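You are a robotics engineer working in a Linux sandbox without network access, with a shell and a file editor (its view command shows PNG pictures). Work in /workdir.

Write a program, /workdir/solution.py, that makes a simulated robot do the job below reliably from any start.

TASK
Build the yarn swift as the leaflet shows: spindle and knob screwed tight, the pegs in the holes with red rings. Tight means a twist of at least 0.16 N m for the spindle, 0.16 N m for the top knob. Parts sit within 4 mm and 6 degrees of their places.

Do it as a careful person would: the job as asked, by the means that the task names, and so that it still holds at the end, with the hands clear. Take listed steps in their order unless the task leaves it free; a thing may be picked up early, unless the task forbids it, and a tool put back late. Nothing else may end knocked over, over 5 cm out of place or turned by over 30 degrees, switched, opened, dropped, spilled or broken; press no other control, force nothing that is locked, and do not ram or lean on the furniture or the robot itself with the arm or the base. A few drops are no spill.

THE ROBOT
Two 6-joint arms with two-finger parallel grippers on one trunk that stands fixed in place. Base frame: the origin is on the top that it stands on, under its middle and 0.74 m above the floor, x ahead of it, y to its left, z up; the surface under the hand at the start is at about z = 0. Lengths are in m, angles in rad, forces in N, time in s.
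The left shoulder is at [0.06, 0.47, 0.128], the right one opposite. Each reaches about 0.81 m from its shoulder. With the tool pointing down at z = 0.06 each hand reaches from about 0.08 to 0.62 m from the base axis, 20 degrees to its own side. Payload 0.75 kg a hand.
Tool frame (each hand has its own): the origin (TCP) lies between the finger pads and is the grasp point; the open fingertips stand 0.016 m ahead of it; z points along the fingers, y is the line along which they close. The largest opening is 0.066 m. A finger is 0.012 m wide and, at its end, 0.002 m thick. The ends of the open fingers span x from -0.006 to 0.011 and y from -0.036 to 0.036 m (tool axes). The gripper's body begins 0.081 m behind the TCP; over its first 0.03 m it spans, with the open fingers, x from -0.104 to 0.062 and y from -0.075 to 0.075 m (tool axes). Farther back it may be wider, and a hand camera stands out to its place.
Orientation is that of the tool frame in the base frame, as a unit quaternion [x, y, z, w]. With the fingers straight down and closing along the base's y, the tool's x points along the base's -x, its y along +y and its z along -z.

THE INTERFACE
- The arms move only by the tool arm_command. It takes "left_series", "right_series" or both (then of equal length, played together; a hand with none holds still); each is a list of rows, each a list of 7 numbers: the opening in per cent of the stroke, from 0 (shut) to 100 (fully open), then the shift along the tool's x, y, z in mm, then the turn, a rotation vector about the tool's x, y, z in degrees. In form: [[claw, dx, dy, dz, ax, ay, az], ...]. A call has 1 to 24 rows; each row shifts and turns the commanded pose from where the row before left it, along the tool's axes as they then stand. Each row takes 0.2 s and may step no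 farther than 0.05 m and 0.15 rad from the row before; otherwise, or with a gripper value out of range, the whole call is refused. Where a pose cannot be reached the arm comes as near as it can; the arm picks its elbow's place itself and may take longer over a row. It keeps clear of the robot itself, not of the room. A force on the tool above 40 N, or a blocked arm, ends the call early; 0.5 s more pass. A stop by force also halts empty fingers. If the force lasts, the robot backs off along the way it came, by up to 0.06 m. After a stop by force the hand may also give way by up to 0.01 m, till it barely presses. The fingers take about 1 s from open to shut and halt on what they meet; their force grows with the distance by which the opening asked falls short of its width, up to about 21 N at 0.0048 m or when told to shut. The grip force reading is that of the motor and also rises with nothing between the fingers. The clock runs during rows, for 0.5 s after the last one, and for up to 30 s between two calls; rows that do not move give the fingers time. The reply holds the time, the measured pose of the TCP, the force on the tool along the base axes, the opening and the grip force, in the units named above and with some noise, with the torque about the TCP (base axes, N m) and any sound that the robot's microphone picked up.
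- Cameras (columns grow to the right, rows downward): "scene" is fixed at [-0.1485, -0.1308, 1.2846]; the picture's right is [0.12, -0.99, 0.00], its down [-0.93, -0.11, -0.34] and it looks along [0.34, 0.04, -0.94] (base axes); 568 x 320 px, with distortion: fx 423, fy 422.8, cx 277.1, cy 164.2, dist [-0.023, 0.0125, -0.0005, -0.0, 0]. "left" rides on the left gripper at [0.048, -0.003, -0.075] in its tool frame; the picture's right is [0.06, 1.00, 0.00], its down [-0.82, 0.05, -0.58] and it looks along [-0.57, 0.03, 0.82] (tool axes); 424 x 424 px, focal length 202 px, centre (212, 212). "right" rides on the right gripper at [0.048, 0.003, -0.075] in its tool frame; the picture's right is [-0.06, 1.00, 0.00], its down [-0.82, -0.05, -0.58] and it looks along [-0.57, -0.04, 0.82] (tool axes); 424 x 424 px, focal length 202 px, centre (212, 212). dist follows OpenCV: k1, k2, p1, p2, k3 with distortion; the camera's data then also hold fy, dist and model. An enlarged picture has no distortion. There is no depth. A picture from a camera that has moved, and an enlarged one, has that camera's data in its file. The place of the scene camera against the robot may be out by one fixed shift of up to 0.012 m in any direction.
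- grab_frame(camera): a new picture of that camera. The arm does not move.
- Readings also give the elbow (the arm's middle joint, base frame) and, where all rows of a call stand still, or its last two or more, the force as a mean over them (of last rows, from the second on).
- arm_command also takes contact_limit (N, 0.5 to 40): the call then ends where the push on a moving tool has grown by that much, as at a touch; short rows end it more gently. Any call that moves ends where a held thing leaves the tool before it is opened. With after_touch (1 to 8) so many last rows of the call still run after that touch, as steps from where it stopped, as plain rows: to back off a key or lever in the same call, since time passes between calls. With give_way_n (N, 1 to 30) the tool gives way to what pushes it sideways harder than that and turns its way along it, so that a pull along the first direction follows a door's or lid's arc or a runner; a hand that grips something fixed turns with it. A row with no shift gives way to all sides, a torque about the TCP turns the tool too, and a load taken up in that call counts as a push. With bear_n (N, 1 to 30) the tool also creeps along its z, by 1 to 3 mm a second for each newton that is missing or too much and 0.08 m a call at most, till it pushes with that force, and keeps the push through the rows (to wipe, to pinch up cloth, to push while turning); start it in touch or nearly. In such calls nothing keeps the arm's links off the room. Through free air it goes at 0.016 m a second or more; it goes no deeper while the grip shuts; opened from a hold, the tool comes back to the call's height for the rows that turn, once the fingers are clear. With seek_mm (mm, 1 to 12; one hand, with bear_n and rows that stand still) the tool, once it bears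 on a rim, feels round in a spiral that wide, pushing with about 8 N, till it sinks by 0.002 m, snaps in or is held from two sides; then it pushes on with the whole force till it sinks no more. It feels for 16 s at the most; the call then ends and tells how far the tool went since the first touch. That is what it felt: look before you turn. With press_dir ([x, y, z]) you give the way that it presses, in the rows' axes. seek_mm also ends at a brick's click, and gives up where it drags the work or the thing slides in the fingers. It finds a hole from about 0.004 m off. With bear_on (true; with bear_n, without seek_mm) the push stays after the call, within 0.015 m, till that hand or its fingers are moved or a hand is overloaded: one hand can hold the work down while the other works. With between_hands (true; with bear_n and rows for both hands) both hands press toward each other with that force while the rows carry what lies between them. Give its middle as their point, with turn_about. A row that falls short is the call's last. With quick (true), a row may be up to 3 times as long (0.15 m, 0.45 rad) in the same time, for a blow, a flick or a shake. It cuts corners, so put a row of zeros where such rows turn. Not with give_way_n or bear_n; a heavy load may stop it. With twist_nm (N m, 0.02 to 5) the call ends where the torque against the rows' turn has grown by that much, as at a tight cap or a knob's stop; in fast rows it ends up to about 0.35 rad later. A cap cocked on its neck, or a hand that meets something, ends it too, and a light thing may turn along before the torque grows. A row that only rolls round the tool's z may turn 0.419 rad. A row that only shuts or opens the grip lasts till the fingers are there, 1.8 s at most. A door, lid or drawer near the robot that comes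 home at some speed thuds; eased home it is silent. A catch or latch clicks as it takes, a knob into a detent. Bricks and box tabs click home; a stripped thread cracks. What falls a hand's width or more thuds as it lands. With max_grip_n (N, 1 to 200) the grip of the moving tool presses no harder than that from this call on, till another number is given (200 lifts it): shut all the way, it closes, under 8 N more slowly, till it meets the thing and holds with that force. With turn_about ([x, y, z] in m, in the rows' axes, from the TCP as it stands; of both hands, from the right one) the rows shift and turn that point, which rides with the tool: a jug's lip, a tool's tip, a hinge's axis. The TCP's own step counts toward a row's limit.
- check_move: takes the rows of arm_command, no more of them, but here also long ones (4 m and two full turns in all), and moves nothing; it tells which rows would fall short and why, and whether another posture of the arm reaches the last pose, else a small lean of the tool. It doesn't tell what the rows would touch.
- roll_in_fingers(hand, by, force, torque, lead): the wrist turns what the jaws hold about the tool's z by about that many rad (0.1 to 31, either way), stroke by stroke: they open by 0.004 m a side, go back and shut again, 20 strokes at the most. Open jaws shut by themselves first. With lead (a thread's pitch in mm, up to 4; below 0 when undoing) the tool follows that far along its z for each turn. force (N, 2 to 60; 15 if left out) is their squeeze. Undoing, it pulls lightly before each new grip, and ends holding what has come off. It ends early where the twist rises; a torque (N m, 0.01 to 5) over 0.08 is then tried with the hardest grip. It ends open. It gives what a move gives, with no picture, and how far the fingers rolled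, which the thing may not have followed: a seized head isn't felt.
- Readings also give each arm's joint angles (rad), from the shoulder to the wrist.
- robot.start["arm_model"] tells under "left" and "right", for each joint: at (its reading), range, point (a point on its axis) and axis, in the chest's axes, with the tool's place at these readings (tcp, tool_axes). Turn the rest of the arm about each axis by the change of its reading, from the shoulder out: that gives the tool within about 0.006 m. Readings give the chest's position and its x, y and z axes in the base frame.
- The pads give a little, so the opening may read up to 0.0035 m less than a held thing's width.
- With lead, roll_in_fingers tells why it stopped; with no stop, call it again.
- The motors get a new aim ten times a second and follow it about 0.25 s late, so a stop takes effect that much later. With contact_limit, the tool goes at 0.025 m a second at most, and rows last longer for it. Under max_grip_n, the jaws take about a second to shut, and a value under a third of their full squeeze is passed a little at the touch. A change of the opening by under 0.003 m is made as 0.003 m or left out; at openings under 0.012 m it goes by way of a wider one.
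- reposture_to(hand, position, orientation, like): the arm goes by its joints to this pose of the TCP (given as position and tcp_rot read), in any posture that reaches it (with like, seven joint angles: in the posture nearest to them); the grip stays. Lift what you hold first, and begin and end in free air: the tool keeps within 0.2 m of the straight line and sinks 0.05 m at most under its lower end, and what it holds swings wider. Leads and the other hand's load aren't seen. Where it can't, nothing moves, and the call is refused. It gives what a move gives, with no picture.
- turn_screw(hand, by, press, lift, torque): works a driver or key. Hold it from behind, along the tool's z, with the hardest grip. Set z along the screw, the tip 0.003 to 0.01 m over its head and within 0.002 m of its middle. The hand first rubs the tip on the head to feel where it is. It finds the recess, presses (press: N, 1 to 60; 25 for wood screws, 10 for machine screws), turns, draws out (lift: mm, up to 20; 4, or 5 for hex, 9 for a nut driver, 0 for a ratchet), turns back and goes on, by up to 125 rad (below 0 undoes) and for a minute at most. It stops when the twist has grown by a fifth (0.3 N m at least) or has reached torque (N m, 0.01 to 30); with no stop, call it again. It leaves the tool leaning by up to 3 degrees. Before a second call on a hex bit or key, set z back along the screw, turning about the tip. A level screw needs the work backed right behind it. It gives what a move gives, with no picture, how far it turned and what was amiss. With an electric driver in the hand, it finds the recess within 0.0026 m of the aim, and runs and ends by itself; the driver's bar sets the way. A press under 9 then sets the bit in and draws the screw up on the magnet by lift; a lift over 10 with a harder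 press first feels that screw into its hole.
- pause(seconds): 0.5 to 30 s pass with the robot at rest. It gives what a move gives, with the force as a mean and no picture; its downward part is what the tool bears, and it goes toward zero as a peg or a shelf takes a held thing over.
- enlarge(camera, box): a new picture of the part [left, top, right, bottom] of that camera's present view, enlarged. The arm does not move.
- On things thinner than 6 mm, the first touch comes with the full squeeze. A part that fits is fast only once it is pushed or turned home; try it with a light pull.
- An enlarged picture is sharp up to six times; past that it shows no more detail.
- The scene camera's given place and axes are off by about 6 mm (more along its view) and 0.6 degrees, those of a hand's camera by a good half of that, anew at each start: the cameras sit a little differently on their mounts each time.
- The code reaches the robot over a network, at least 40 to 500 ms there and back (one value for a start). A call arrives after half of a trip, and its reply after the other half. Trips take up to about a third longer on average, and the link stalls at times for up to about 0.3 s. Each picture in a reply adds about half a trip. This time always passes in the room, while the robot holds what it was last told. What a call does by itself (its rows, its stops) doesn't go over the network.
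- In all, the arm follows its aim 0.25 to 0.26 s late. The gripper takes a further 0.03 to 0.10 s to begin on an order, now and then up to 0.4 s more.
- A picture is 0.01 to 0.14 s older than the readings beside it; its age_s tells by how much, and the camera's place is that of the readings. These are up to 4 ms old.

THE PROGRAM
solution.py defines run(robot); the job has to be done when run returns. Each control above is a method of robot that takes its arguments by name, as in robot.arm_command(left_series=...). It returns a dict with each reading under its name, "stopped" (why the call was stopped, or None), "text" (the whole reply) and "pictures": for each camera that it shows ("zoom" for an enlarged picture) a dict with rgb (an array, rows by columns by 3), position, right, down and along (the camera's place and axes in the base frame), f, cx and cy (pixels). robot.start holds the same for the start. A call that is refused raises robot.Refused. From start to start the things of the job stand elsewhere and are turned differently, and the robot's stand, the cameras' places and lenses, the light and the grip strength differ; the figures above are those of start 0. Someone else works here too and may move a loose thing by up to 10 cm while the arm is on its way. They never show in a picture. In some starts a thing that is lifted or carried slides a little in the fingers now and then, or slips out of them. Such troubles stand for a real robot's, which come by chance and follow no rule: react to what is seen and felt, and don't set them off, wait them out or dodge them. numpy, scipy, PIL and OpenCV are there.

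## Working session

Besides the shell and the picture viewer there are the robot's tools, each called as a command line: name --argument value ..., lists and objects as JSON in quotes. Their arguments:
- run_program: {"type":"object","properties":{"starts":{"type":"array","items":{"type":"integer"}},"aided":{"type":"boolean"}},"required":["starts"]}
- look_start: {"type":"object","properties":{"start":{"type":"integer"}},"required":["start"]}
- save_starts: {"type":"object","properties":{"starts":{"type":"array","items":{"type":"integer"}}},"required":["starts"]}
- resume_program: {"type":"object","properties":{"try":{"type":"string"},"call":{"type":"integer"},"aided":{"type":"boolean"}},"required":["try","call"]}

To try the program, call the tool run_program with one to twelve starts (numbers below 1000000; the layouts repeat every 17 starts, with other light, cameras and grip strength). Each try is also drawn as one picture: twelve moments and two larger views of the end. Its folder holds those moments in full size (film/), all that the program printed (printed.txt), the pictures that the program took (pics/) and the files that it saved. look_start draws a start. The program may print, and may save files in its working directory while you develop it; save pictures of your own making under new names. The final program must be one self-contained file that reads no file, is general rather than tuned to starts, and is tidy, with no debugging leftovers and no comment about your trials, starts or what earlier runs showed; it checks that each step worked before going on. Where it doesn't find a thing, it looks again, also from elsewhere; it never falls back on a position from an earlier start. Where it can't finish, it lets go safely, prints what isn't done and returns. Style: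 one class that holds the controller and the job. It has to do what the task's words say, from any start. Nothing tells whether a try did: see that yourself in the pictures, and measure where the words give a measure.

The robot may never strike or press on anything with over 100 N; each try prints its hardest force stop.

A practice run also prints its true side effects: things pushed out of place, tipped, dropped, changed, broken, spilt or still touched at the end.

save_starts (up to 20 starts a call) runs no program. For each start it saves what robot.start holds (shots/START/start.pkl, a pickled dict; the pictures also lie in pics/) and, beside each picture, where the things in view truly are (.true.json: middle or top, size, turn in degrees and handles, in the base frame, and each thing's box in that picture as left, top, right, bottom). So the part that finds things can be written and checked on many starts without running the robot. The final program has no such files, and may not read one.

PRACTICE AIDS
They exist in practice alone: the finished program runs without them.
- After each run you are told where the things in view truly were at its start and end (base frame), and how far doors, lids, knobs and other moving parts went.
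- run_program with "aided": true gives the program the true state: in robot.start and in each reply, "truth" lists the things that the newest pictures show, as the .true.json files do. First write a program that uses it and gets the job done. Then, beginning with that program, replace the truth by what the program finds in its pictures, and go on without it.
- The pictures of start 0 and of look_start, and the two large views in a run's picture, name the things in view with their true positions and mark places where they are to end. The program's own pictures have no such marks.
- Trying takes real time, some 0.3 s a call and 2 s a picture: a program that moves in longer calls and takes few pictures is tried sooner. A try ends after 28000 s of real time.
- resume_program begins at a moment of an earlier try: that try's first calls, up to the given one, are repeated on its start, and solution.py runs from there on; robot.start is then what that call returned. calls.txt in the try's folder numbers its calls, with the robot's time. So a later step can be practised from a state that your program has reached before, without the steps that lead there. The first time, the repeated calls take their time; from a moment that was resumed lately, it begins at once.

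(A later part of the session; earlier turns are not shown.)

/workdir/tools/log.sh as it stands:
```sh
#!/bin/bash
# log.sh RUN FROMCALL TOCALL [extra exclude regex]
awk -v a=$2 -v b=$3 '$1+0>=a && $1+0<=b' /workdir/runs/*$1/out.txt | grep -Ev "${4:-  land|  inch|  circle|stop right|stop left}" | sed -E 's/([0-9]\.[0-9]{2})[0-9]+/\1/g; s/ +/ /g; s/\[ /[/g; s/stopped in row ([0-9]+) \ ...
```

```bash
cd /workdir && cat src/g_handle.py && tools/log.sh 036_start110 425 500 "inch"
```

```text
    # ---- handling

    def last_look(self, hand, thing):
        """The thing's pose as this hand's camera sees it now."""
        picture = self.photograph(hand, carry(thing.pose, thing.shape.middle), min(thing.shape.size, 0.06) + 0.012)
        pose, score = grade([picture], thing.shape, thing.pose, self.blocks_of([thing]), 3)
        self.note("last look", thing.name, round(score, 2), step_of(invert(thing.pose) @ pose) / ([MM] * 3 + [DEG] * 3))
        if score < DIM:
            raise Trouble(f"the {thing.name} is no longer where it was")
        return pose

    def reach_in(self, hand, tool):
        """Bring the open fingers to the pose tool, along its z axis."""
        self.land(hand, tool @ shift(0, 0, -34 * MM), FINGERTIP, -tool[:3, 2])
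        self.advance(hand, tool)

    def advance(self, hand, tool):
        ahead = tool[:3, 2]
        for _ in range(3):
            short = (tool - self.tool(hand))[:3, 3] @ ahead
            if abs(short) < 1.3 * MM or self.slide(hand, short * ahead, contact_limit=12):
                break
            if self.push(hand) > 9:
                self.relax(hand)
                break
        self.note("reached", (invert(tool) @ self.tool(hand))[:3, 3] / MM)
        if (tool - self.tool(hand))[:3, 3] @ ahead > 4 * MM:
            raise Trouble(f"the {hand} fingers met something")

    def close_on(self, hand, thing, pose, grip):
        """Shut the fingers on the thing at pose and check that they have it."""
        gap = self.gap(hand)
        self.set_gap(hand, 0)
        self.note("gap", thing.name, self.gap(hand) / MM)
        if not -4 * MM < self.gap(hand) - grip.width < 2.5 * MM:
            self.set_gap(hand, gap)
            raise Trouble(f"the {hand} fingers missed the {thing.name}")
        miss = (invert(self.tool(hand)) @ pose @ grip.tool)[:3, 3]
        self.held = {side: None if other is thing else other for side, other in self.held.items()}
        self.held[hand] = thing
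        thing.grip, thing.in_tool, thing.rack = grip, shift(miss[0], 0, miss[2]) @ invert(grip.tool), None
        self.update(self.state)

    def grasp(self, thing, plan, spin):
        hand, grip = plan.hand, plan.grip
        self.set_gap(hand, plan.gap)
        self.travel(hand, joints_for(hand, thing.pose @ spin @ grip.tool @ shift(0, 0, -STANDOFF)))
        pose = self.last_look(hand, thing) @ spin
        self.reach_in(hand, pose @ grip.tool)
        self.close_on(hand, thing, pose, grip)

    def back_off(self, hand, gap):
        """Open the fingers and draw them back."""
        self.relax(hand)
        self.held[hand] = None
        self.set_gap(hand, gap)
        self.slide(hand, -STANDOFF * self.tool(hand)[:3, 2], 10 * MM)

    def inspect(self, hand):
        """Measure how the thing lies in the fingers. One that has swung round counts as held in a new way."""
        thing, best, quality = self.held[hand], None, 0.0
        spread = (4 * MM, MM, 4 * MM, 0.06 if thing.name == "peg" else 0.01, 0.08, 0.01)
        for slips, beyond in ((SLIPS, 0.01), (SWINGS, 0.035)):
            if quality < 0.5:
                picture = self.photograph(hand, carry(thing.pose, thing.shape.middle), min(thing.shape.size, 0.05) + beyond)
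                pads = picture.tool @ shift(0, 0, 8 * MM)
                for x, z, pitch in slips:
                    guess = pads @ shift(x * MM, 0, z * MM) @ turn("y", pitch * DEG) @ shift(0, 0, -8 * MM) @ thing.in_tool
                    pose, score = fit([picture], thing.shape, guess, spread, frame=pads)
                    if score > quality + 0.03:
                        best, quality = invert(picture.tool) @ pose, score
                    if quality > PLAIN:
                        break
        if quality < FAIR:
            raise Trouble(f"the {thing.name} can't be made out in the fingers")
        slip = step_of(best @ thing.grip.tool)
        self.note("in hand", thing.name, round(quality, 2), slip / ([MM] * 3 + [DEG] * 3))
        thing.in_tool = best
        self.update(self.state)
        if abs(slip[4]) > 11 * DEG:
            final = thing.grip.final and thing.name not in SCREWS
            thing.grip = Record(width=thing.grip.width, final=final, cost=0.0, tool=invert(best))
            raise Trouble(f"the {thing.name} swung round in the fingers")

    def pick_up(self, thing, pick):
        self.park(OTHER[pick.hand])
        rise = min(self.headroom(thing), 35 * MM)
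        self.grasp(thing, pick, pick.spin)
        self.slide(pick.hand, rise * UP)
        self.inspect(pick.hand)

    def hand_over(self, thing, way):
        giver, taker = way.pick.hand, way.put.hand
        self.travel(giver, way.meeting.q)
        self.inspect(giver)
        self.grasp(thing, way.put, way.meeting.spin)
        self.back_off(giver, way.pick.grip.width + OPENING)
        self.park(giver)
        self.inspect(taker)

    def carry_along(self, thing, way):
        """Get the thing into the hand that is to put it down."""
        if not self.holder(thing):
            self.pick_up(thing, way.pick)
        if way.meeting:
            self.hand_over(thing, way)

    def holder(self, thing):
        return next((hand for hand in SIDES if self.held[hand] is thing), None)

    def lower(self, hand, level, press=4 * MM):
        """Lower the held thing till it bears on something. Returns how far its origin then is above level."""
        while True:
            high = self.held[hand].pose[2, 3] - level
            lag = (self.tool(hand) - forward(hand, self.aim[hand]))[2, 3]
            bears = lag > press and self.push(hand) > 4 or lag > 0 and self.push(hand) > 14 or lag > 16 * MM
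            if bears or high < -8 * MM or self.slide(hand, -max(press + 2 * MM - lag, 2.9 * MM) * UP, 3 * MM):
                return high

    def put_down(self, hand, pose):
        thing = self.held[hand]
        tool = pose @ invert(thing.in_tool)
        self.travel(hand, joints_for(hand, shift(0, 0, 30 * MM) @ tool))
        self.trace(hand, [shift(0, 0, height * MM) @ tool for height in (24, 18, 12, 8)])
        self.lower(hand, pose[2, 3], 2.5 * MM)
        self.back_off(hand, thing.grip.width + OPENING)
431 847 swift 0.67 [-1.59 0.96 0.38 -1.06]
435 859 last look knob 0.67 [-0.39 -0.55 0.57 0.21 1.13 0.64]
436 861 land [-2.34 2.16 0.33]
437 864 land [-0.76 -0.42 -0.09]
439 866 reached [1.74 -0.01 0.72]
440 868 gap knob 27.3
441 872 stroke None -0.88 0.09 [314.84 -159.74 108.16] [1.7, 3.9, 6.1] 27.3
442 876 stroke None 0.95 0.02 [311.82 -158.02 107.71] [1.3, 3.2, 2.5] 27.3
443 879 stroke None 2.63 0.1 [314.92 -158.16 107.38] [1.8, -2.1, 0.0] 27.3
443 879 height 5.28
447 885 regrip 0.16 [-0.64 -6.2 -0.06]
447 885 TROUBLE the knob has left its place
449 888 ===== tightening the knob real 1310 cpu 97
455 895 swift 0.13 [-0.45 -0.23 -0.93 0.5 ]
455 895 swift 0.6 [-3.95 -18.66 0.06 3.47]
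461 904 swift 0.69 [0.18 0.31 -0.09 0.07]
464 910 last look knob 0.69 [-0.38 -0.39 0.67 0.02 0.46 -0.01]
465 912 land [-2.25 -0.17 1.2 ]
466 914 land [0.79 0.06 -0.01]
467 916 reached [1.83 -0.15 -0.25]
468 918 gap knob 27.3
469 922 stroke None -0.16 0.09 [333.08 -158.5 107.5 ] [-1.8, -2.6, 7.2] 27.3
470 926 stroke None 1.66 0.09 [332.89 -156.05 106.68] [1.7, 2.9, 1.2] 27.3
471 928 stroke None 2.6 0.07 [334.76 -155.48 106.62] [0.0, -1.9, 1.5] 27.3
471 928 height 3.95
475 934 regrip 0.18 [-0.26 2.88 -0.01]
475 934 TROUBLE the knob has left its place
477 937 ===== tightening the knob real 1396 cpu 104
483 943 swift 0.17 [0.17 -5.33 2.01 9.98]
483 943 swift 0.22 [264.45 -140.49 0.33 -21.24]
489 958 swift 0.14 [-0.8 -4.29 1.22 6.85]
497 973 swift 0.66 [9.65 -14.91 -0.18 14.89]
```

```bash
cd /workdir && cat src/d_motion.py
```

```text
# ----------------------------------------------------------------- the job

class Trouble(Exception):
    """A step did not go as planned."""


# Tool poses for the survey: x, y, z in cm; yaw, pitch and roll in degrees.
SURVEY = {
    "right": [(25, -50, 25, -80, -5, 0), (33, -44, 24, -20, -10, 15), (22, -38, 24, 10, 15, 0),
              (22, -22, 24, 0, 10, -20), (36, -22, 22, -35, -10, 10), (38, -19, 19, -70, -35, -20),
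              (35, -17, 20, -60, 50, -40), (28, -6, 19, -15, 20, 0), (37, -22, 20, 50, 50, 15),
              (33, -10, 21, 50, -10, -15), (35, -25, 24, 85, -10, 20), (35, -18, 22, 90, -45, 35),
              (39, -4, 25, 180, -50, 10), (27, -18, 24, 165, -5, 0), (34, -44, 25, 150, -15, -10)],
    "left": [(27, 33, 25, 55, -15, 0), (36, 26, 24, 0, -5, -15), (21, 25, 24, -25, 10, 0),
             (21, 10, 22, 0, 10, 20), (36, 13, 22, 20, -10, -10), (37, -6, 19, 60, -30, 30),
             (38, -7, 29, 20, 40, 30), (29, 1, 18, 0, 15, 0), (32, 5, 20, -50, -10, 15),
             (35, 22, 24, -80, 0, -20), (39, 4, 26, -130, 15, -35), (27, 12, 23, -150, -5, 0),
             (28, 16, 23, -140, -15, -40), (34, 33, 25, -135, -10, 10)],
}
TABLE = np.array([[-0.02, -0.7], [0.7, 0.5]])
# What the hands keep off before the survey (anything low, and the leaflet), and what the survey does not show.
FIRST_GUESS = [block(np.eye(4), (-1, 1), (-1, 1), (0, 0.13)), block(np.eye(4), (0.48, 1), (-1, 1), (0, 0.27))]
UNSEEN = [block(np.eye(4), (0.43, 1), (0.4, 1), (0, 0.28)), block(np.eye(4), (0, 1), (0.5, 1), (0, 0.05))]
SURVEYS_AT_MOST = 6
STEPS_AT_MOST = 60  # with those that go wrong
ATTEMPTS = 9  # at each step
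TRAVEL_ROOM = 18 * MM
OPENING = 16 * MM  # how much wider than a part the fingers are opened
# For picks in ever tighter places: that opening, the least room round the hand, and the fingers' leans in degrees.
LEEWAYS = [(OPENING, 3 * MM, (0,)), (9 * MM, 2 * MM, (0,)), (13 * MM, 2 * MM, (-12, 12)), (8 * MM, -MM, (0, -8, 8)),
           (10 * MM, -MM, (-17, 17))]
STANDOFF = 60 * MM  # how far from a part the hand stops for a last look
HOVER = 40 * MM  # and how high over its place
# Where a part is sought in the fingers (mm along the tool's x and z, degrees about its y).
SLIPS = [(0, 0, 0), (3, 0, 0), (-3, 0, 0), (0, 4, 0), (0, -4, 0), (0, 0, 7), (0, 0, -7), (0, 8, 0), (0, 0, 15), (0, 0, -15)]
SWINGS = [(x, z, pitch) for pitch in range(-96, 97, 12) for x, z in ((0, 0), (0, 6), (-4, 3), (4, 3), (0, 12))]
WIGGLES = [(0.8 * MM, 0), (1.5 * MM, 0), (3 * MM, 4), (4.5 * MM, 4), (6 * MM, 4)]  # radius and petals


def new_thing(name):
    return Record(name=name, shape=SHAPES[name], pose=None, in_tool=None, grip=None, rack=None, place=np.eye(4),
                  tight=False, hint=None, sightings=[])


class SwiftBuilder:
    """The controller of both arms and the job that they do."""

    def __init__(self, robot):
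        self.robot = robot
        self.state = robot.start
        self.random = np.random.default_rng(0)
        self.offset = {hand: np.zeros(6) for hand in SIDES}  # true joint angles less their readings
        self.sag = {hand: np.zeros(6) for hand in SIDES}  # commands less the readings, friction aside
        self.command = {hand: self.reading(hand) for hand in SIDES}
        self.command_known = dict.fromkeys(SIDES, False)
        self.aim = {hand: self.joints(hand) for hand in SIDES}  # the joint angles last wanted
        self.lead = {hand: np.zeros(6) for hand in SIDES}  # what was added to them against friction
        self.claw = dict.fromkeys(SIDES, 100.0)
        self.told_mount = {hand: invert(self.reading(hand)) @ self.told_camera(robot.start["pictures"][hand])
                           for hand in SIDES}
        self.mount = dict(self.told_mount)
        self.lens = {hand: robot.start["pictures"][hand] for hand in SIDES}
        self.table = dict.fromkeys(SIDES)  # the table's colour in each camera
        self.bare = np.zeros(np.ceil((TABLE[1] - TABLE[0]) / CELL).astype(int))  # how often each spot was seen bare
        self.drags = {hand: [0.08] for hand in SIDES}  # torques read while a screw ran free
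        self.journey = None  # the hand that travelled last, and its goal
        self.mishaps = []  # the journeys that ended in trouble during this step
        self.holes = {}  # the places of the pegs, by arm and end
        self.surveys = 0
        self.first_survey = []
        self.finished = False
        self.held = dict.fromkeys(SIDES)
        self.foot = new_thing("foot")
        self.racks = [new_thing("rack") for _ in range(2)]
        self.parts = {name: new_thing(name) for name in ("pale arm", "dark arm", "spindle", "knob", "washer")}
        self.pegs = [new_thing("peg") for _ in range(4)]
        self.things = []  # those whose place is known
        self.swift = []  # those that are built in, in their order
        self.furniture = list(FIRST_GUESS)

    def note(self, *words):
        pass

    # ---- readings

    def reading(self, hand):
        pose = shift(*self.state[f"{hand}_position"])
        pose[:3, :3] = Rotation.from_quat(self.state[f"{hand}_tcp_rot"]).as_matrix()
        return pose

    def joints(self, hand):
        return joints_for(hand, self.reading(hand)) + self.offset[hand]

    def tool(self, hand):
        return forward(hand, self.joints(hand))

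    def gap(self, hand):
        return self.state[f"{hand}_finger_gap"]

    def push(self, hand):
        return self.state[f"{hand}_force"][2]

    def torque(self, hand):
        return self.state[f"{hand}_ft_torque"][2]

    def balls(self, hand):
        return arm_balls(hand, self.joints(hand), self.gap(hand))[0]

    # ---- commands

    def update(self, reply):
        self.state = reply
        for hand, thing in self.held.items():
            if thing and self.gap(hand) < thing.grip.width / 2 - MM:
                self.held[hand] = None
                thing.pose = shift(*carry(thing.pose, thing.shape.middle)[:2], 0) @ turn("z", yaw_of(thing.pose)) \
                    @ RESTS[thing.name][0]
                raise Trouble(f"the {thing.name} slipped out of the {hand} hand")
            if thing:
                thing.pose = self.tool(hand) @ thing.in_tool

    def rows_for(self, hand, poses):
        steps = [step_of(invert(a) @ b) for a, b in zip([self.command[hand], *poses], poses)]
        return [[self.claw[hand], *np.round(np.r_[step[:3] / MM, step[3:] / DEG], 5).tolist()] for step in steps]

    def play(self, hand, poses, **options):
        """Command the poses in turn. Returns why the arm stopped early, or None."""
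        for first in range(0, len(poses), 24):
            batch = poses[first:first + 24]
            self.state = self.robot.arm_command(**{f"{hand}_series": self.rows_for(hand, batch)}, **options)
            stop = self.state["stopped"] or ("out of reach" if "out of reach" in self.state["text"] else None)
            self.command[hand] = batch[-1]
            if stop:
                self.note("stop", hand, stop[:150])
                self.command[hand], self.aim[hand] = self.reading(hand), self.joints(hand)
                self.command_known[hand] = "now the measured one" in stop
                row = re.search(r"row (\d+).*on the row's line", stop)
                if row:
                    end = batch[int(row.group(1)) - 1]
                    along = unit(batch[-1][:3, 3] - batch[max(int(row.group(1)) - 4, 0)][:3, 3])
                    behind = along * (along @ (self.command[hand] - end)[:3, 3])
                    self.command[hand] = shift(*behind) @ end
            self.update(self.state)
            if stop:
                return stop
        return None

    def commands_for(self, hand, path):
        """Command poses for a path of true joint angles, in steps that a row allows."""
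        poses, last = [], joints_for(hand, self.command[hand])
        for q in path:
            q = q - self.offset[hand] + self.sag[hand]
            step = step_of(invert(forward(hand, last)) @ forward(hand, q))
            count = 1 + int(max(np.linalg.norm(step[:3]) / 0.045, np.linalg.norm(step[3:]) / 0.14))
            poses += [forward(hand, between) for between in np.linspace(last, q, count + 1)[1:]]
            last = q
        return poses

    def follow(self, hand, path, **options):
        return self.play(hand, self.commands_for(hand, path), **options)

    def set_gap(self, hand, gap):
        claw = float(np.clip(100 * gap / FULL_GAP, 0, 100))
        if claw != self.claw[hand]:
            self.claw[hand] = claw
            self.play(hand, [self.command[hand]])

    def pin_command(self, hand):
        """After a stop the commanded pose is only roughly known: set it anew, in free air."""
        if not self.command_known[hand]:
            pose = self.command[hand]
            try:
                self.update(self.robot.reposture_to(
                    hand=hand, position=pose[:3, 3].tolist(), like=self.state[f"{hand}_joint angles"],
                    orientation=Rotation.from_matrix(pose[:3, :3]).as_quat().tolist()))
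            except self.robot.Refused:
                return
            self.command_known[hand] = True

    # ---- keeping clear

    def obstacles(self, without=()):
        things = [thing for thing in self.things if not any(thing is other for other in without)]
        return robot_blocks() + self.furniture + [item for thing in things for item in thing.shape.blocks(thing.pose)]

    def room_test(self, hand, gap=None, without=None, floor=0.02):
        """A function that gives the least distance from anything at given joint angles.

        With a gap it is for planning: the hand counts as empty, and the other arm as out of the way."""
        load = self.held[hand] if gap is None else None
        blocks = self.obstacles([load, without]) + [block(np.eye(4), (-1, 1), (-1, 1), (-1, floor))]
        other = self.balls(OTHER[hand]) if gap is None else None

        def room(q):
            balls, tool = arm_balls(hand, q, self.gap(hand) if gap is None else gap)
            least = np.inf
            if load:
                skin = np.c_[carry(tool @ load.in_tool, load.shape.skin), np.zeros(len(load.shape.skin))]
                least = ball_distance(skin, balls[-9:])
                balls = np.vstack([balls, skin])
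            if other is not None:
                least = min(least, ball_distance(balls, other))
            return min(least, (distances(blocks, balls[:, :3]) - balls[:, 3]).min())
        return room

    def within_range(self, hand, pose, spare=0.0):
        """The joint angles for pose, or None where the arm can't take it."""
        q = joints_for(hand, pose)
        low, high = joint_range(hand)
        read = q - self.offset[hand]
        return q if (read > low + spare).all() and (read < high - spare).all() else None

    def route(self, hand, goal, margin):
        """Joint angles to pass through so that the arm and its load keep this far from everything, or None."""
        start, room = self.joints(hand), self.room_test(hand)
        ends = [(q, room(q) - 3 * MM) for q in (start, goal)]
        low, high = joint_range(hand) + self.offset[hand]

        def free(a, b):
            count = 2 + int(np.abs((b - a) * (1, 1, 1, 0.6, 0.6, 0.4)).sum() / 0.04)
            for q in self.random.permutation(np.linspace(a, b, count)):
                if room(q) < min(margin, *(need + 1.5 * margin * np.abs(q - end).max() for end, need in ends)):
                    return False
            return True

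        def shifted(q, way):
            return np.clip(joints_for(hand, shift(*way) @ forward(hand, q)), low, high)

        if free(start, goal):
            return [goal]
        trees = [[[start]], [[goal]]]
        for attempt in range(300):
            near, far = trees[attempt % 2], trees[1 - attempt % 2]
            if attempt < 8:
                q = shifted(near[0][0], 0.04 * (1 + attempt // 2) * UP)
            elif attempt > 40 and attempt % 3 == 0:
                way = self.random.normal(size=3) * (0.06, 0.06, 0.01) if len(near) < 4 else self.random.uniform(0, 0.15) * UP
                q = shifted(near[self.random.integers(len(near))][-1], way)
            else:
                q = shifted(start + self.random.uniform() * (goal - start), self.random.uniform(0, 0.2) * UP)
                q = np.clip(q + self.random.normal(size=6) * (0.2, 0.1, 0.1, 0.2, 0.2, 0.6), low, high)
            nearest = [sorted(tree, key=lambda branch: np.abs(branch[-1] - q).sum())[:3] for tree in (near, far)]
            branch = next((branch + [q] for branch in nearest[0] if free(branch[-1], q)), None)
            if branch:
                near.append(branch)
                rest = next((rest for rest in nearest[1] if free(rest[-1], q)), None)
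                if rest:
                    path = (branch + rest[::-1])[::1 if attempt % 2 == 0 else -1]
                    for index in range(len(path) - 2, 0, -1):
                        if free(path[index - 1], path[index + 1]):
                            del path[index]
                    return path[1:]
        return None

    # ---- moving

    def travel(self, hand, goal):
        """Go to the joint angles goal through free air."""
        if goal is None or self.room_test(hand, floor=0)(goal) < MM:
            raise Trouble(f"the {hand} arm can't get to its goal")
        self.journey = hand, goal
        self.pin_command(hand)
        corners = self.route(hand, goal, TRAVEL_ROOM) or self.route(hand, goal, TRAVEL_ROOM / 3)
        if not corners:
            raise Trouble(f"no free way for the {hand} arm")
        corners, path = [self.joints(hand)] + corners, []
        for a, b in zip(corners, corners[1:]):
            probes = [forward(hand, q) for q in np.linspace(a, b, 9)]
            steps = np.array([step_of(invert(p) @ r) for p, r in zip(probes, probes[1:])])
            rows = 8 * max(np.linalg.norm(steps[:, :3], axis=1).max() / 0.035,
                           np.linalg.norm(steps[:, 3:], axis=1).max() / 0.135)
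            pace = np.r_[0.4, np.ones(int(np.ceil(max(rows - 1.2, 0)))), 0.6, 0.25]
            path += [a + (b - a) * share for share in np.cumsum(pace) / pace.sum()]
        stop = self.follow(hand, path)
        if stop:
            raise Trouble(f"the {hand} arm was stopped on its way: {stop}")
        moved = np.clip((corners[-1] - corners[-2]) / 0.02, -1, 1)
        self.sag[hand] += 0.7 * (goal - self.joints(hand) - FRICTION * moved)
        self.aim[hand], self.lead[hand] = self.joints(hand), FRICTION * moved

    def land(self, hand, pose, point=(0, 0, 0), away=UP, within=1.2 * MM):
        """Come to rest at pose, always from the same side, till the tool's point is within this of its line."""
        room = self.room_test(hand)
        for attempt in range(9):
            wanted = shift(*away * (6 * MM if attempt == 0 and within < MM else 0)) @ pose
            goal = joints_for(hand, wanted)
            back = joints_for(hand, shift(*0.012 * away) @ wanted) - goal
            backs = [np.sign(back + 1e-3 * SIDES[hand]) * np.maximum(np.abs(back), least) * (side, 1, 1, 1, 1, 1)
                     for least in (0.032, 0.02) for side in (1, -1)]
            back = max(backs, key=lambda back: min(room(goal + back), 4 * MM))
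            self.aim[hand], self.lead[hand] = goal, -FRICTION * np.sign(back)
            path = [goal + self.lead[hand] + back * share for share in (1, 1, 0.7, 0.45, 0.25, 0.1, 0, 0)]
            stop = self.follow(hand, path)
            if stop:
                raise Trouble(f"the {hand} arm was stopped near its goal: {stop}")
            miss = carry(self.tool(hand), point) - carry(pose, point)
            self.note("  land", miss / MM)
            if max(np.linalg.norm(np.cross(miss, away)), 0.4 * abs(miss @ away)) < within * (1 + 0.1 * attempt):
                return
            if self.push(hand) > 10 and miss[2] > 1.5 * MM:
                raise Trouble(f"the {hand} hand met something near its goal")
            self.sag[hand] += max(0.9 / (1 + attempt), 0.3) * (goal - self.joints(hand))

    def trace(self, hand, poses, **options):
        """Pass through the tool poses, leading each joint against its friction."""
        path = []
        for pose in poses:
            q = joints_for(hand, pose)
            self.lead[hand] = np.clip(15 * (q - self.aim[hand]), -FRICTION, FRICTION)
            self.aim[hand] = q
            path.append(q + self.lead[hand])
        return self.follow(hand, path, **options)

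    def slide(self, hand, way, step=6 * MM, **options):
        """Shift the tool along a straight line, by this much in each row."""
        start, count = forward(hand, self.aim[hand]), int(np.ceil(np.linalg.norm(way) / step))
        return self.trace(hand, [shift(*way * (index + 1) / count) @ start for index in range(count)], **options)

    def relax(self, hand):
        """Stop pressing: command the place where the tool is."""
        self.aim[hand], self.lead[hand] = self.joints(hand), np.zeros(6)
        self.follow(hand, [self.aim[hand]])

    def park(self, hand):
        room = self.room_test(hand)
        goals = [joints_for(hand, pointing([x, 0.54 * SIDES[hand], 0.28], yaw * DEG)) for x in (0.27, 0.35) for yaw in (0, 90, -90)]
        if all(np.abs(goal - self.joints(hand)).max() > 0.1 for goal in goals):
            self.travel(hand, max(goals, key=lambda goal: min(room(goal), TRAVEL_ROOM)))

    # ---- looking

    @staticmethod
    def told_camera(shot):
        pose = shift(*shot["position"])
        pose[:3, :3] = Rotation.from_matrix(np.transpose([shot["right"], shot["down"], shot["along"]])).as_matrix()
        return pose

    def place_camera(self, picture):
        """Give the picture its true camera pose and that of the tool."""
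        read = joints_for(picture.hand, picture.told @ invert(self.told_mount[picture.hand]))
        picture.tool = forward(picture.hand, read + self.offset[picture.hand])
        picture.camera = picture.tool @ self.mount[picture.hand]

    def photograph(self, hand, point=None, radius=0.0):
        """A picture by this hand's camera, enlarged to the ball of radius round point if that is given."""
        whole = self.lens[hand]
        if point is None:
            shot = self.robot.grab_frame(camera=hand)["pictures"][hand]
        else:
            view = Record(camera=self.tool(hand) @ self.mount[hand], f=whole["f"], centre=(whole["cx"], whole["cy"]))
            place, depth = project(view, point)
            side = whole["rgb"].shape[0]
            half = int(np.clip(1.15 * whole["f"] * radius / max(depth, 0.02), side / 12 + 1, side / 2))
            left, top = np.clip(place - half, 0, side - 2 * half).astype(int).tolist()
            shot = self.robot.enlarge(camera=hand, box=[left, top, left + 2 * half, top + 2 * half])["pictures"]["zoom"]
        picture = Record(hand=hand, rgb=np.asarray(shot["rgb"]), f=shot["f"], told=self.told_camera(shot),
                         centre=np.array([shot["cx"], shot["cy"]]) - 0.5,
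                         robot=np.vstack([self.balls(side) for side in SIDES]), table=self.table[hand])
        picture.tone = np.log(cv2.GaussianBlur(picture.rgb.astype(np.float32), (0, 0), 0.7) + 25)
        self.place_camera(picture)
        return picture

    def survey(self):
        """Pictures of the whole table by the hands that are empty."""
        pictures = []
        self.surveys += 1
        for hand in SIDES:
            if self.held[hand]:
                continue
            self.park(OTHER[hand])
            self.set_gap(hand, FULL_GAP)
            for x, y, z, yaw, pitch, roll in SURVEY[hand]:
                pose = pointing(np.array([x, y, z]) / 100, yaw * DEG, pitch * DEG) @ turn("x", roll * DEG)
                q = self.within_range(hand, pose)
                if q is not None and self.room_test(hand)(q) > TRAVEL_ROOM:
                    self.travel(hand, q)
                    pictures.append(self.photograph(hand))
                    pictures[-1].mount = invert(self.reading(hand)) @ pictures[-1].told
        return pictures

    def calibrate(self, pictures):
        """Fit the joints' offsets and the cameras' mounts so that the pictures agree. Returns the points seen."""
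        for hand in SIDES:
            steps = [step_of(invert(self.told_mount[hand]) @ item.mount) for item in pictures if item.hand == hand]
            self.told_mount[hand] = self.told_mount[hand] @ nudge(np.mean(steps, 0))
        matches = match_pictures(pictures)
        spread = np.repeat([0.04, 0.004, 0.006], [6, 3, 3])

        def misses(values):
            for hand, own in zip(SIDES, values.reshape(2, -1) * spread):
                self.offset[hand], self.mount[hand] = own[:6], self.told_mount[hand] @ nudge(own[6:])
            for picture in pictures:
                self.place_camera(picture)
            return meet(np.array([picture.camera for picture in pictures]), matches)

        values = np.zeros(24)
        for scale in (50e-3, 25e-3, 12e-3, 6e-3, 3e-3, 2e-3, 2e-3, 2e-3):
            miss = misses(values)[3]
            slopes = np.array([(misses(values + 1e-4 * axis)[3] - miss) / 1e-4 for axis in np.eye(24)])
            weights = min(1, 300 / max(len(miss), 1)) / (scale**2 + miss**2)
            values -= np.linalg.solve(slopes * weights @ slopes.T + np.eye(24), slopes @ (weights * miss) + values)
        points, _, sine, miss = misses(values)
        good = np.abs(miss) < 3e-3
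        self.note("calibration", len(pictures), len(miss), good.sum(), (values.reshape(2, -1) * spread / MM).round(1))
        if good.sum() < 100:
            raise Trouble("the pictures show too little to calibrate the arms")
        return points[good & (sine > 0.25)]

    def go_to_view(self, hand, point, distance, without=(), unlike=(), slant=30 * DEG):
        """Bring the camera to where it sees point, from a direction unlike the given ones. Returns that direction."""
        now, room, options = self.joints(hand), self.room_test(hand), []
        aim = np.array([-np.sin(10 * DEG), 0, np.cos(10 * DEG)])
        for away, yaw, pitch in itertools.product((1, 0.8, 1.35, 1.8), range(0, 360, 15), (-45, -30, -10, 10, 25, 40, 55)):
            pose = pointing(point, yaw * DEG, pitch * DEG) @ shift(*-(self.mount[hand][:3, 3] + away * distance * aim))
            q = self.within_range(hand, pose, 0.03)
            sight = pose[:3, :3] @ aim
            if q is not None and all(sight @ other < np.cos(38 * DEG) for other in unlike):
                cost = 0.5 * np.abs(q - now).max() + 3 * abs(away - 1) + 3 * abs(np.arccos(-sight[2]) - slant)
                options.append((cost, q, sight, away * distance))
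        blocks, other = self.obstacles([*without, self.held[hand]]), self.balls(OTHER[hand])
        for _, q, sight, length in sorted(options, key=lambda option: option[0]):
            line = np.c_[point - np.outer(np.linspace(0.015, length, 30), sight), np.zeros(30)]
            if min(distances(blocks, line[:, :3]).min(), ball_distance(line, other)) > 4 * MM \
                    and room(q) > TRAVEL_ROOM + 5 * MM:
                self.travel(hand, q)
                return sight
        return None
```

```bash
cd /workdir && head -c 600 runs/036_start110/replies.txt; echo; grep -nE "^(44[0-9]|47[0-7]) " runs/036_start110/replies.txt | cut -c1-420; ls runs/036_start110/p | tr '\n' ' ' | cut -c1-1500; cat dev/harness.py
```

```text
1 reposture_to 0.8 []
2 arm_command 5.3 ('left', [0.271, 0.5398, 0.2773], [1.5, 0.7, 1.6], [-0.01, 0.02, 0.07], 0.0659) []
3 reposture_to 6.2 []
4 arm_command 9.9 ('right', [0.2503, -0.4986, 0.2469], [0.9, 0.6, 1.5], [0.05, 0.05, 0.04], 0.0659) []
5 grab_frame None ['taken']
6 arm_command 12.9 ('right', [0.3292, -0.442, 0.2363], [-3.0, -1.3, -2.4], [-0.01, -0.02, -0.02], 0.0659) []
7 grab_frame None ['taken']
8 arm_command 15.4 ('right', [0.2209, -0.3792, 0.2428], [1.5, -0.1, 1.4], [-0.02, 0.05, 0.01], 0.0659) []
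9 grab_frame None ['taken']
10 arm_command 17.7 ('right', [0.2227, -0.2267, 0.235
440:440 arm_command 867.6 ('right', [0.3165, -0.1584, 0.1082], [-0.7, 0.0, 2.3], [0.25, 0.11, 0.04], 0.0273) []
441:441 arm_command 872.3 ('right', [0.3151, -0.1617, 0.1075], [1.7, 3.9, 6.1], [-0.07, -0.08, 0.09], 0.0273) []
442:442 arm_command 875.8 ('right', [0.3121, -0.1599, 0.1071], [1.3, 3.2, 2.5], [-0.29, 0.01, 0.02], 0.0273) []
443:443 arm_command 879.0 ('right', [0.3153, -0.16, 0.1069], [1.8, -2.1, 0.0], [0.08, 0.29, 0.1], 0.0273) []
444:444 arm_command 879.9 ('right', [0.315, -0.1607, 0.1069], [1.0, 0.6, -1.8], [0.1, 0.08, -0.06], 0.0271) []
445:445 arm_command 881.3 ('right', [0.3141, -0.1611, 0.1066], [0.4, 0.1, -4.8], [0.03, 0.21, -0.02], 0.0659) []
446:446 arm_command 885.0 ('right', [0.3174, -0.1631, 0.107], [0.2, 0.2, -2.1], [0.02, -0.05, 0.01], 0.0659) []
447:447 enlarge None ['2.21 times; it has an f, cx and cy of its own']
448:448 arm_command 886.2 ('right', [0.3173, -0.1631, 0.1071], [0.5, 0.8, -1.1], [0.05, -0.02, -0.04], 0.0659) []
449:449 arm_command 888.0 ('right', [0.3159, -0.163, 0.1665], [-0.7, -0.3, -2.1], [0.05, 0.0, -0.02], 0.0659) []
470:470 arm_command 926.0 ('right', [0.3331, -0.1579, 0.1061], [1.7, 2.9, 1.2], [-0.14, 0.29, 0.09], 0.0273) []
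471:471 arm_command 928.3 ('right', [0.335, -0.1573, 0.1061], [0.0, -1.9, 1.5], [0.03, 0.07, 0.07], 0.0273) []
472:472 arm_command 929.1 ('right', [0.335, -0.1573, 0.1061], [-0.9, 1.0, -2.5], [0.11, 0.1, 0.01], 0.0273) []
473:473 arm_command 930.6 ('right', [0.3338, -0.1567, 0.1057], [-0.5, 0.5, -1.3], [0.0, 0.13, -0.05], 0.0659) []
474:474 arm_command 934.2 ('right', [0.3368, -0.1591, 0.1064], [0.2, 0.6, -1.0], [0.01, -0.03, -0.03], 0.0659) []
475:475 enlarge None ['2.23 times; it has an f, cx and cy of its own']
476:476 arm_command 935.4 ('right', [0.3367, -0.1594, 0.1064], [-0.3, 0.1, -0.4], [-0.03, 0.02, 0.02], 0.0659) []
477:477 arm_command 937.2 ('right', [0.3348, -0.1605, 0.1657], [0.3, 0.3, -1.5], [0.01, 0.0, 0.01], 0.0659) []
1000.pkl 1002.pkl 1004.pkl 1006.pkl 1008.pkl 101.pkl 1010.pkl 1012.pkl 1014.pkl 1017.pkl 1019.pkl 1021.pkl 1024.pkl 1026.pkl 1028.pkl 103.pkl 1030.pkl 1032.pkl 1033.pkl 1035.pkl 1036.pkl 1038.pkl 1040.pkl 1042.pkl 1045.pkl 1047.pkl 1049.pkl 105.pkl 1051.pkl 1053.pkl 1055.pkl 1057.pkl 1059.pkl 1061.pkl 1063.pkl 1065.pkl 1067.pkl 1069.pkl 107.pkl 1071.pkl 1073.pkl 1076.pkl 1078.pkl 1080.pkl 1082.pkl 1084.pkl 1086.pkl 1088.pkl 1090.pkl 1092.pkl 1094.pkl 1096.pkl 1098.pkl 110.pkl 1100.pkl 1102.pkl 1105.pkl 1107.pkl 1109.pkl 1111.pkl 1113.pkl 1116.pkl 1118.pkl 1120.pkl 1122.pkl 1124.pkl 1126.pkl 1128.pkl 1130.pkl 1132.pkl 1134.pkl 1136.pkl 1138.pkl 1140.pkl 1142.pkl 1144.pkl 1146.pkl 1148.pkl 1150.pkl 1152.pkl 1154.pkl 1156.pkl 1158.pkl 116.pkl 1160.pkl 1162.pkl 1164.pkl 1166.pkl 1169.pkl 1171.pkl 1173.pkl 1175.pkl 1177.pkl 1179.pkl 118.pkl 1181.pkl 1183.pkl 1185.pkl 1187.pkl 1189.pkl 1191.pkl 1193.pkl 1195.pkl 1198.pkl 1200.pkl 1202.pkl 1203.pkl 1205.pkl 1206.pkl 1208.pkl 1209.pkl 121.pkl 1211.pkl 1212.pkl 1214.pkl 1216.pkl 1218.pkl 1221.pkl 1223.pkl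 1224.pkl 1226.pkl 1227.pkl 1229.pkl 1231.pkl 1233.pkl 1236.pkl 1238.pkl 1240.pkl 1242.pkl 1244.pkl 1246.pkl 1248.pkl 1250.pkl 1252.pkl 1254.pkl 1256.pkl 1258.pkl 126.pkl 1260.pkl 1262.pkl 1264.pkl 1266.pkl 1268.pkl 1270.pkl 1272.pkl 1275.pkl 1277.pkl 1278.pkl 128.pkl 1280.pkl 1281.pkl 1283.pkl 1285.pkl 1287.pkl 1289.pkl 1291.pkl 1293.pkl 1295.pkl 1297.pkl 1299.pkl 1301.pkl 1304.pkl 1306.pkl 1309.pkl 131.pkl 1311.pkl 1313.pkl 1315.pkl
from truth import *
import pickle,time,traceback,shutil,json
class Wrap:
    """counts calls, logs the replies without pictures"""
    def __init__(s,robot,start,n): s.r=robot; s.start=start; s.Refused=robot.Refused; s.n=n; s.f=open('replies.txt','w',1)
    def __getattr__(s,name):
        def f(**k):
            r=getattr(s.r,name)(**k); s.n+=1
            x=[l for l in r['text'].split('\n') if not l.startswith(('left_','right_','chest','t:')) and 'allow' not in l]
            h=[q for q in SIDES if q+'_series' in k]
            print(s.n,name,r.get('t'),*[(q,r[q+'_position'],r[q+'_force'],r[q+'_ft_torque'],r[q+'_finger_gap']) for q in h],x,file=s.f)
            if 'truth' in r and r['pictures']: s.truth=r['truth']
            return r
        return f
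def run(robot):
    cfg=json.load(open('/workdir/dev/cfg.json')); cfg.update(cfg.get(str(start_no()),{})); shutil.copy('/workdir/dev/swift.py','swift_used.py')
    out=open('out.txt','w',1); np.set_printoptions(precision=2,suppress=True,linewidth=200)
    if robot.start['t']>0:
        cks=[pickle.load(open(f,'rb')) for f in sorted(glob.glob(f'/workdir/runs/*_start{start_no()}/ck*.pkl'))]
        ck=min(cks[::-1],key=lambda c:abs(c['t']-robot.start['t']))
        w=Wrap(robot,pickle.load(open('/workdir/shots/0/start.pkl','rb')),ck['n']); b=SwiftBuilder(w); restore(b,ck['s']); b.bare=np.pad(b.bare,((0,180-len(b.bare)),(0,0))); b.state=robot.start
        for f in sorted(glob.glob(f'/workdir/runs/*_start{start_no()}/first.pkl'))[-1:]:
            b.first_survey=[Record(**d) for d in pickle.load(open(f,'rb'))]
            for p in b.first_survey: p.rgb=cv2.imdecode(p.rgb,1); p.tone=np.log(cv2.GaussianBlur(p.rgb.astype(np.float32),(0,0),0.7)+25)
        print('resumed',ck['n'],ck['t'],robot.start['t'],file=out)
    else: w=Wrap(robot,robot.start,0); b=SwiftBuilder(w)
    troubles=[0]
    def note(*x):
        print('%d %.0f'%(w.n,b.state['t']),*x,file=out); troubles[0]+=x[0]=='TROUBLE'
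        if x[0]=='TROUBLE' and not isinstance(x[1],Trouble): print('%d EXC'%w.n,''.join(traceback.format_exception(x[1]))[-900:].replace('\n','\n%d '%w.n),file=out)
    b.note=note
    os.makedirs('p',exist_ok=True); photo=b.photograph
    def photograph(*a,**k):
        p=photo(*a,**k)
        if b.swift:
            d={k:v for k,v in vars(p).items() if k!='tone'}; d['rgb']=cv2.imencode('.png',p.rgb,[cv2.IMWRITE_PNG_COMPRESSION,1])[1]
            d['things']=[(t.name,t.pose) for t in b.things]; pickle.dump(d,open(f'p/{w.n}.pkl','wb'))
        return p
    b.photograph=photograph
    regrip=b.regrip
    def regrip2(hand,grip):
        t=b.held[hand]; p=b.photograph(hand,carry(t.pose,t.shape.middle),0.04); T=p.tool@t.in_tool
        q,s=max((fit([p],t.shape,T,(5*MM,1*MM,3*MM,.05,.05,1e-4),r,frame=p.tool) for r in (3*MM,7*MM)),key=lambda x:x[1])
        b.note('   end',round(s,2),carry(invert(p.tool)@T,t.shape.middle)/MM,carry(invert(p.tool)@q,t.shape.middle)/MM,round(tilt_of(q)/DEG,1))
        regrip(hand,grip)
    if cfg.get('ends'): b.regrip=regrip2
    if cfg.get('drop'):
        rng=np.random.default_rng(start_no()+cfg.get('seed',0)); dropped=[]; play=b.play; travel=b.travel; armed=[0]
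        def travel2(hand,goal):
            t=b.held[hand]; armed[0]=t and t.name in cfg['drop'] and not any(t is u for u in dropped) and sum(u.name=='peg' for u in dropped)<2 and rng.uniform()<0.7
            try: travel(hand,goal)
            finally: armed[0]=0
        def play2(hand,poses,**o):
            if not armed[0] or len(poses)<3: return play(hand,poses,**o)
            armed[0]=0; t=b.held[hand]; dropped.append(t); play(hand,poses[:rng.integers(1,len(poses)+1)])
            b.note('DROP',t.name,describe(t.shape,t.pose)); troubles[0]-=1; b.set_gap(hand,t.grip.width+0.012); b.set_gap(hand,0)
        b.travel=travel2; b.play=play2
    steps=b.steps_left; count=[0]; t0=time.time(); c0=time.process_time()
    def steps_left():
        if b.first_survey and not os.path.exists('first.pkl'): pickle.dump([{**vars(p),'tone':0,'rgb':cv2.imencode('.png',p.rgb)[1]} for p in b.first_survey],open('first.pkl','wb'))
        s=steps(); pickle.dump(dict(n=w.n,t=b.state['t'],s=snapshot(b),state={k:v for k,v in b.state.items() if k!='pictures'}),open(f'ck{w.n}.pkl','wb'))
        b.note('=====',s[0][0] if s else 'done','real %.0f cpu %.0f'%(time.time()-t0,time.process_time()-c0)); count[0]+=1
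        if count[0]>cfg.get('steps',99) or troubles[0]>cfg.get('troubles',99) or time.time()-t0>cfg.get('real',1e9) or s and cfg.get('until') and cfg['until'] in s[0][0]: raise KeyboardInterrupt
        return s
    b.steps_left=steps_left
    try:
        if cfg.get('script'): exec(open(cfg['script']).read(),{**globals(),'b':b,'w':w,'robot':robot})
        elif cfg.get('recover'):
            if b.build(): b.let_go()
        else:
            while (s:=b.steps_left()): s[0][1](*s[0][2])
    except KeyboardInterrupt: pass
    except Exception as e:
        b.note('EXC',traceback.format_exc()[-900:]); print(w.n,repr(e))
```

```bash
cd /workdir && cat /tmp/v.py; tools/py /tmp/v.py 036_start110 435,447,451,464,475,479 1 3 420; tools/log.sh 036_start110 497 720 "inch|land|stroke|reached|gap|lower|way"
```

```text
from dev.ds import *
a=sys.argv; show(a[1],[int(x) for x in a[2].split(',')],over=int(a[3]) if len(a)>3 else 1,cols=int(a[4]) if len(a)>4 else 3,size=int(a[5]) if len(a)>5 else 400)
497 973 swift 0.66 [9.65 -14.91 -0.18 14.89]
503 981 swift 0.65 [-0.24 -0.22 0.27 0.08]
507 992 last look knob 0.65 [-0.16 -0.51 1.78 0.05 0.12 0.25]
514 1011 height 2.94
518 1018 regrip 0.68 [0.2 -1.17 -0.67]
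523 1032 height 1.82
527 1038 regrip 0.68 [0.59 -1.4 -0.19]
533 1054 height 0.91
537 1061 regrip 0.7 [0.79 -1.1 -0.16]
543 1077 height 0.09
547 1083 regrip 0.7 [0.33 -1.84 -0.15]
552 1096 stop right TQ10 asked; the commanded pose is now the measured one
557 1100 height -0.76
560 1104 ===== setting a peg in the pale arm real 1731 cpu 121
567 1112 swift 0.67 [-2.43 4.15 -0.06 -6.97]
569 1116 rings pale arm -1 0.81 [0.09 0.71 0.1 ]
571 1119 rings pale arm 1 0.82 [0.11 0.69 0.11]
573 1122 rings dark arm -1 0.84 [0.14 0.87 0.15]
575 1125 rings dark arm 1 0.85 [0.13 0.65 0.11]
579 1133 detect peg 0.69 [272.8 -367.4 61.6 91.1 0.3]
582 1138 last look peg 0.77 [0.07 -0.2 0.71 -0.4 -0.08 -0.03]
588 1148 in hand peg 0.76 [0.12 -0.42 1.01 -1.6 -0.73 -0. ]
592 1151 in hand peg 0.74 [0.25 -0.42 0.83 -1.56 -0.67 0. ]
592 1151 sight 0.79 [0.44 -0.07 0.12] [-0.08 -0.07 0.13]
597 1160 peg 0.79 0.7 [-0.49 -0.12 -1.03] [-0.17 -0.64 10.4 ]
599 1163 peg 0.79 0.73 [0.21 -0.12 -2.67] [0.21 -0.19 0.84]
602 1168 ===== setting a peg in the pale arm real 1830 cpu 128
609 1176 swift 0.67 [0.08 -0.01 -0.4 0.01]
613 1188 detect peg 0.62 [270.3 -267.2 61.5 92.4 0.1]
616 1193 last look peg 0.58 [2.62 0.22 -0.85 0.2 -1.48 -0.48]
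622 1203 in hand peg 0.58 [-0.29 -0.46 -2.48 -0.17 -0.74 0.01]
626 1208 in hand peg 0.7 [0.37 -0.26 -3.11 -0.44 1.4 0.02]
626 1208 sight 0.74 [-0.15 -0.47 0.89] [0.17 0.11 0.08]
633 1222 peg 0.71 0.74 [0.32 0.36 0.02] [0.22 -0.65 8.88]
635 1224 peg 0.75 0.74 [1.26 0.75 -3.04] [0.4 -0.21 1.12]
638 1229 ===== setting a peg in the dark arm real 1928 cpu 135
645 1237 swift 0.66 [-0.36 -0. 0.22 -0.42]
652 1257 detect peg 0.66 [345.8 17.6 61.4 93.3 0.2]
657 1273 last look peg 0.63 [0.8 0.28 -0.22 0.3 0.33 0.01]
663 1283 in hand peg 0.58 [-0.93 -0.17 -1.12 1.24 -4. -0.1 ]
667 1287 in hand peg 0.7 [-0.78 -0.03 -1.95 1.01 -0.11 -0.12]
667 1287 sight 0.66 [0.9 0.35 -1.93] [0.16 0.02 -0.29]
672 1296 peg 0.68 0.67 [-1.12 0.91 0.94] [-1.02 -0.96 6.95]
674 1299 peg 0.71 0.68 [-0.92 0.63 -2.29] [-0.42 -0.67 1.92]
677 1304 ===== setting a peg in the dark arm real 2053 cpu 142
684 1312 swift 0.61 [0.25 0.06 0.23 0.11]
690 1328 detect peg 0.6 [344.2 114.9 62. 86. 0.1]
696 1346 last look peg 0.67 [1.49 -0.39 -0.24 0.19 -0.17 -0.03]
702 1356 in hand peg 0.69 [0.72 -0.63 -0.11 -2.86 -1.52 0.04]
706 1360 in hand peg 0.64 [1.42 -0.63 -1.11 -2.73 -1.69 0.03]
706 1360 sight 0.57 [2.43 2.11 0.18] [-0.76 2.12 0.26]
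712 1373 peg 0.69 0.7 [2.24 -4.67 -9.21] [-2.28 4.82 19.36]
714 1380 peg 0.68 0.71 [2.66 -6.05 0.11] [-0.68 -2.84 11.32]
716 1383 peg 0.6 0.69 [2.33 -5.11 -6.79] [-1.09 -1.43 2.66]
719 1388 ===== the last look real 2232 cpu 150
```

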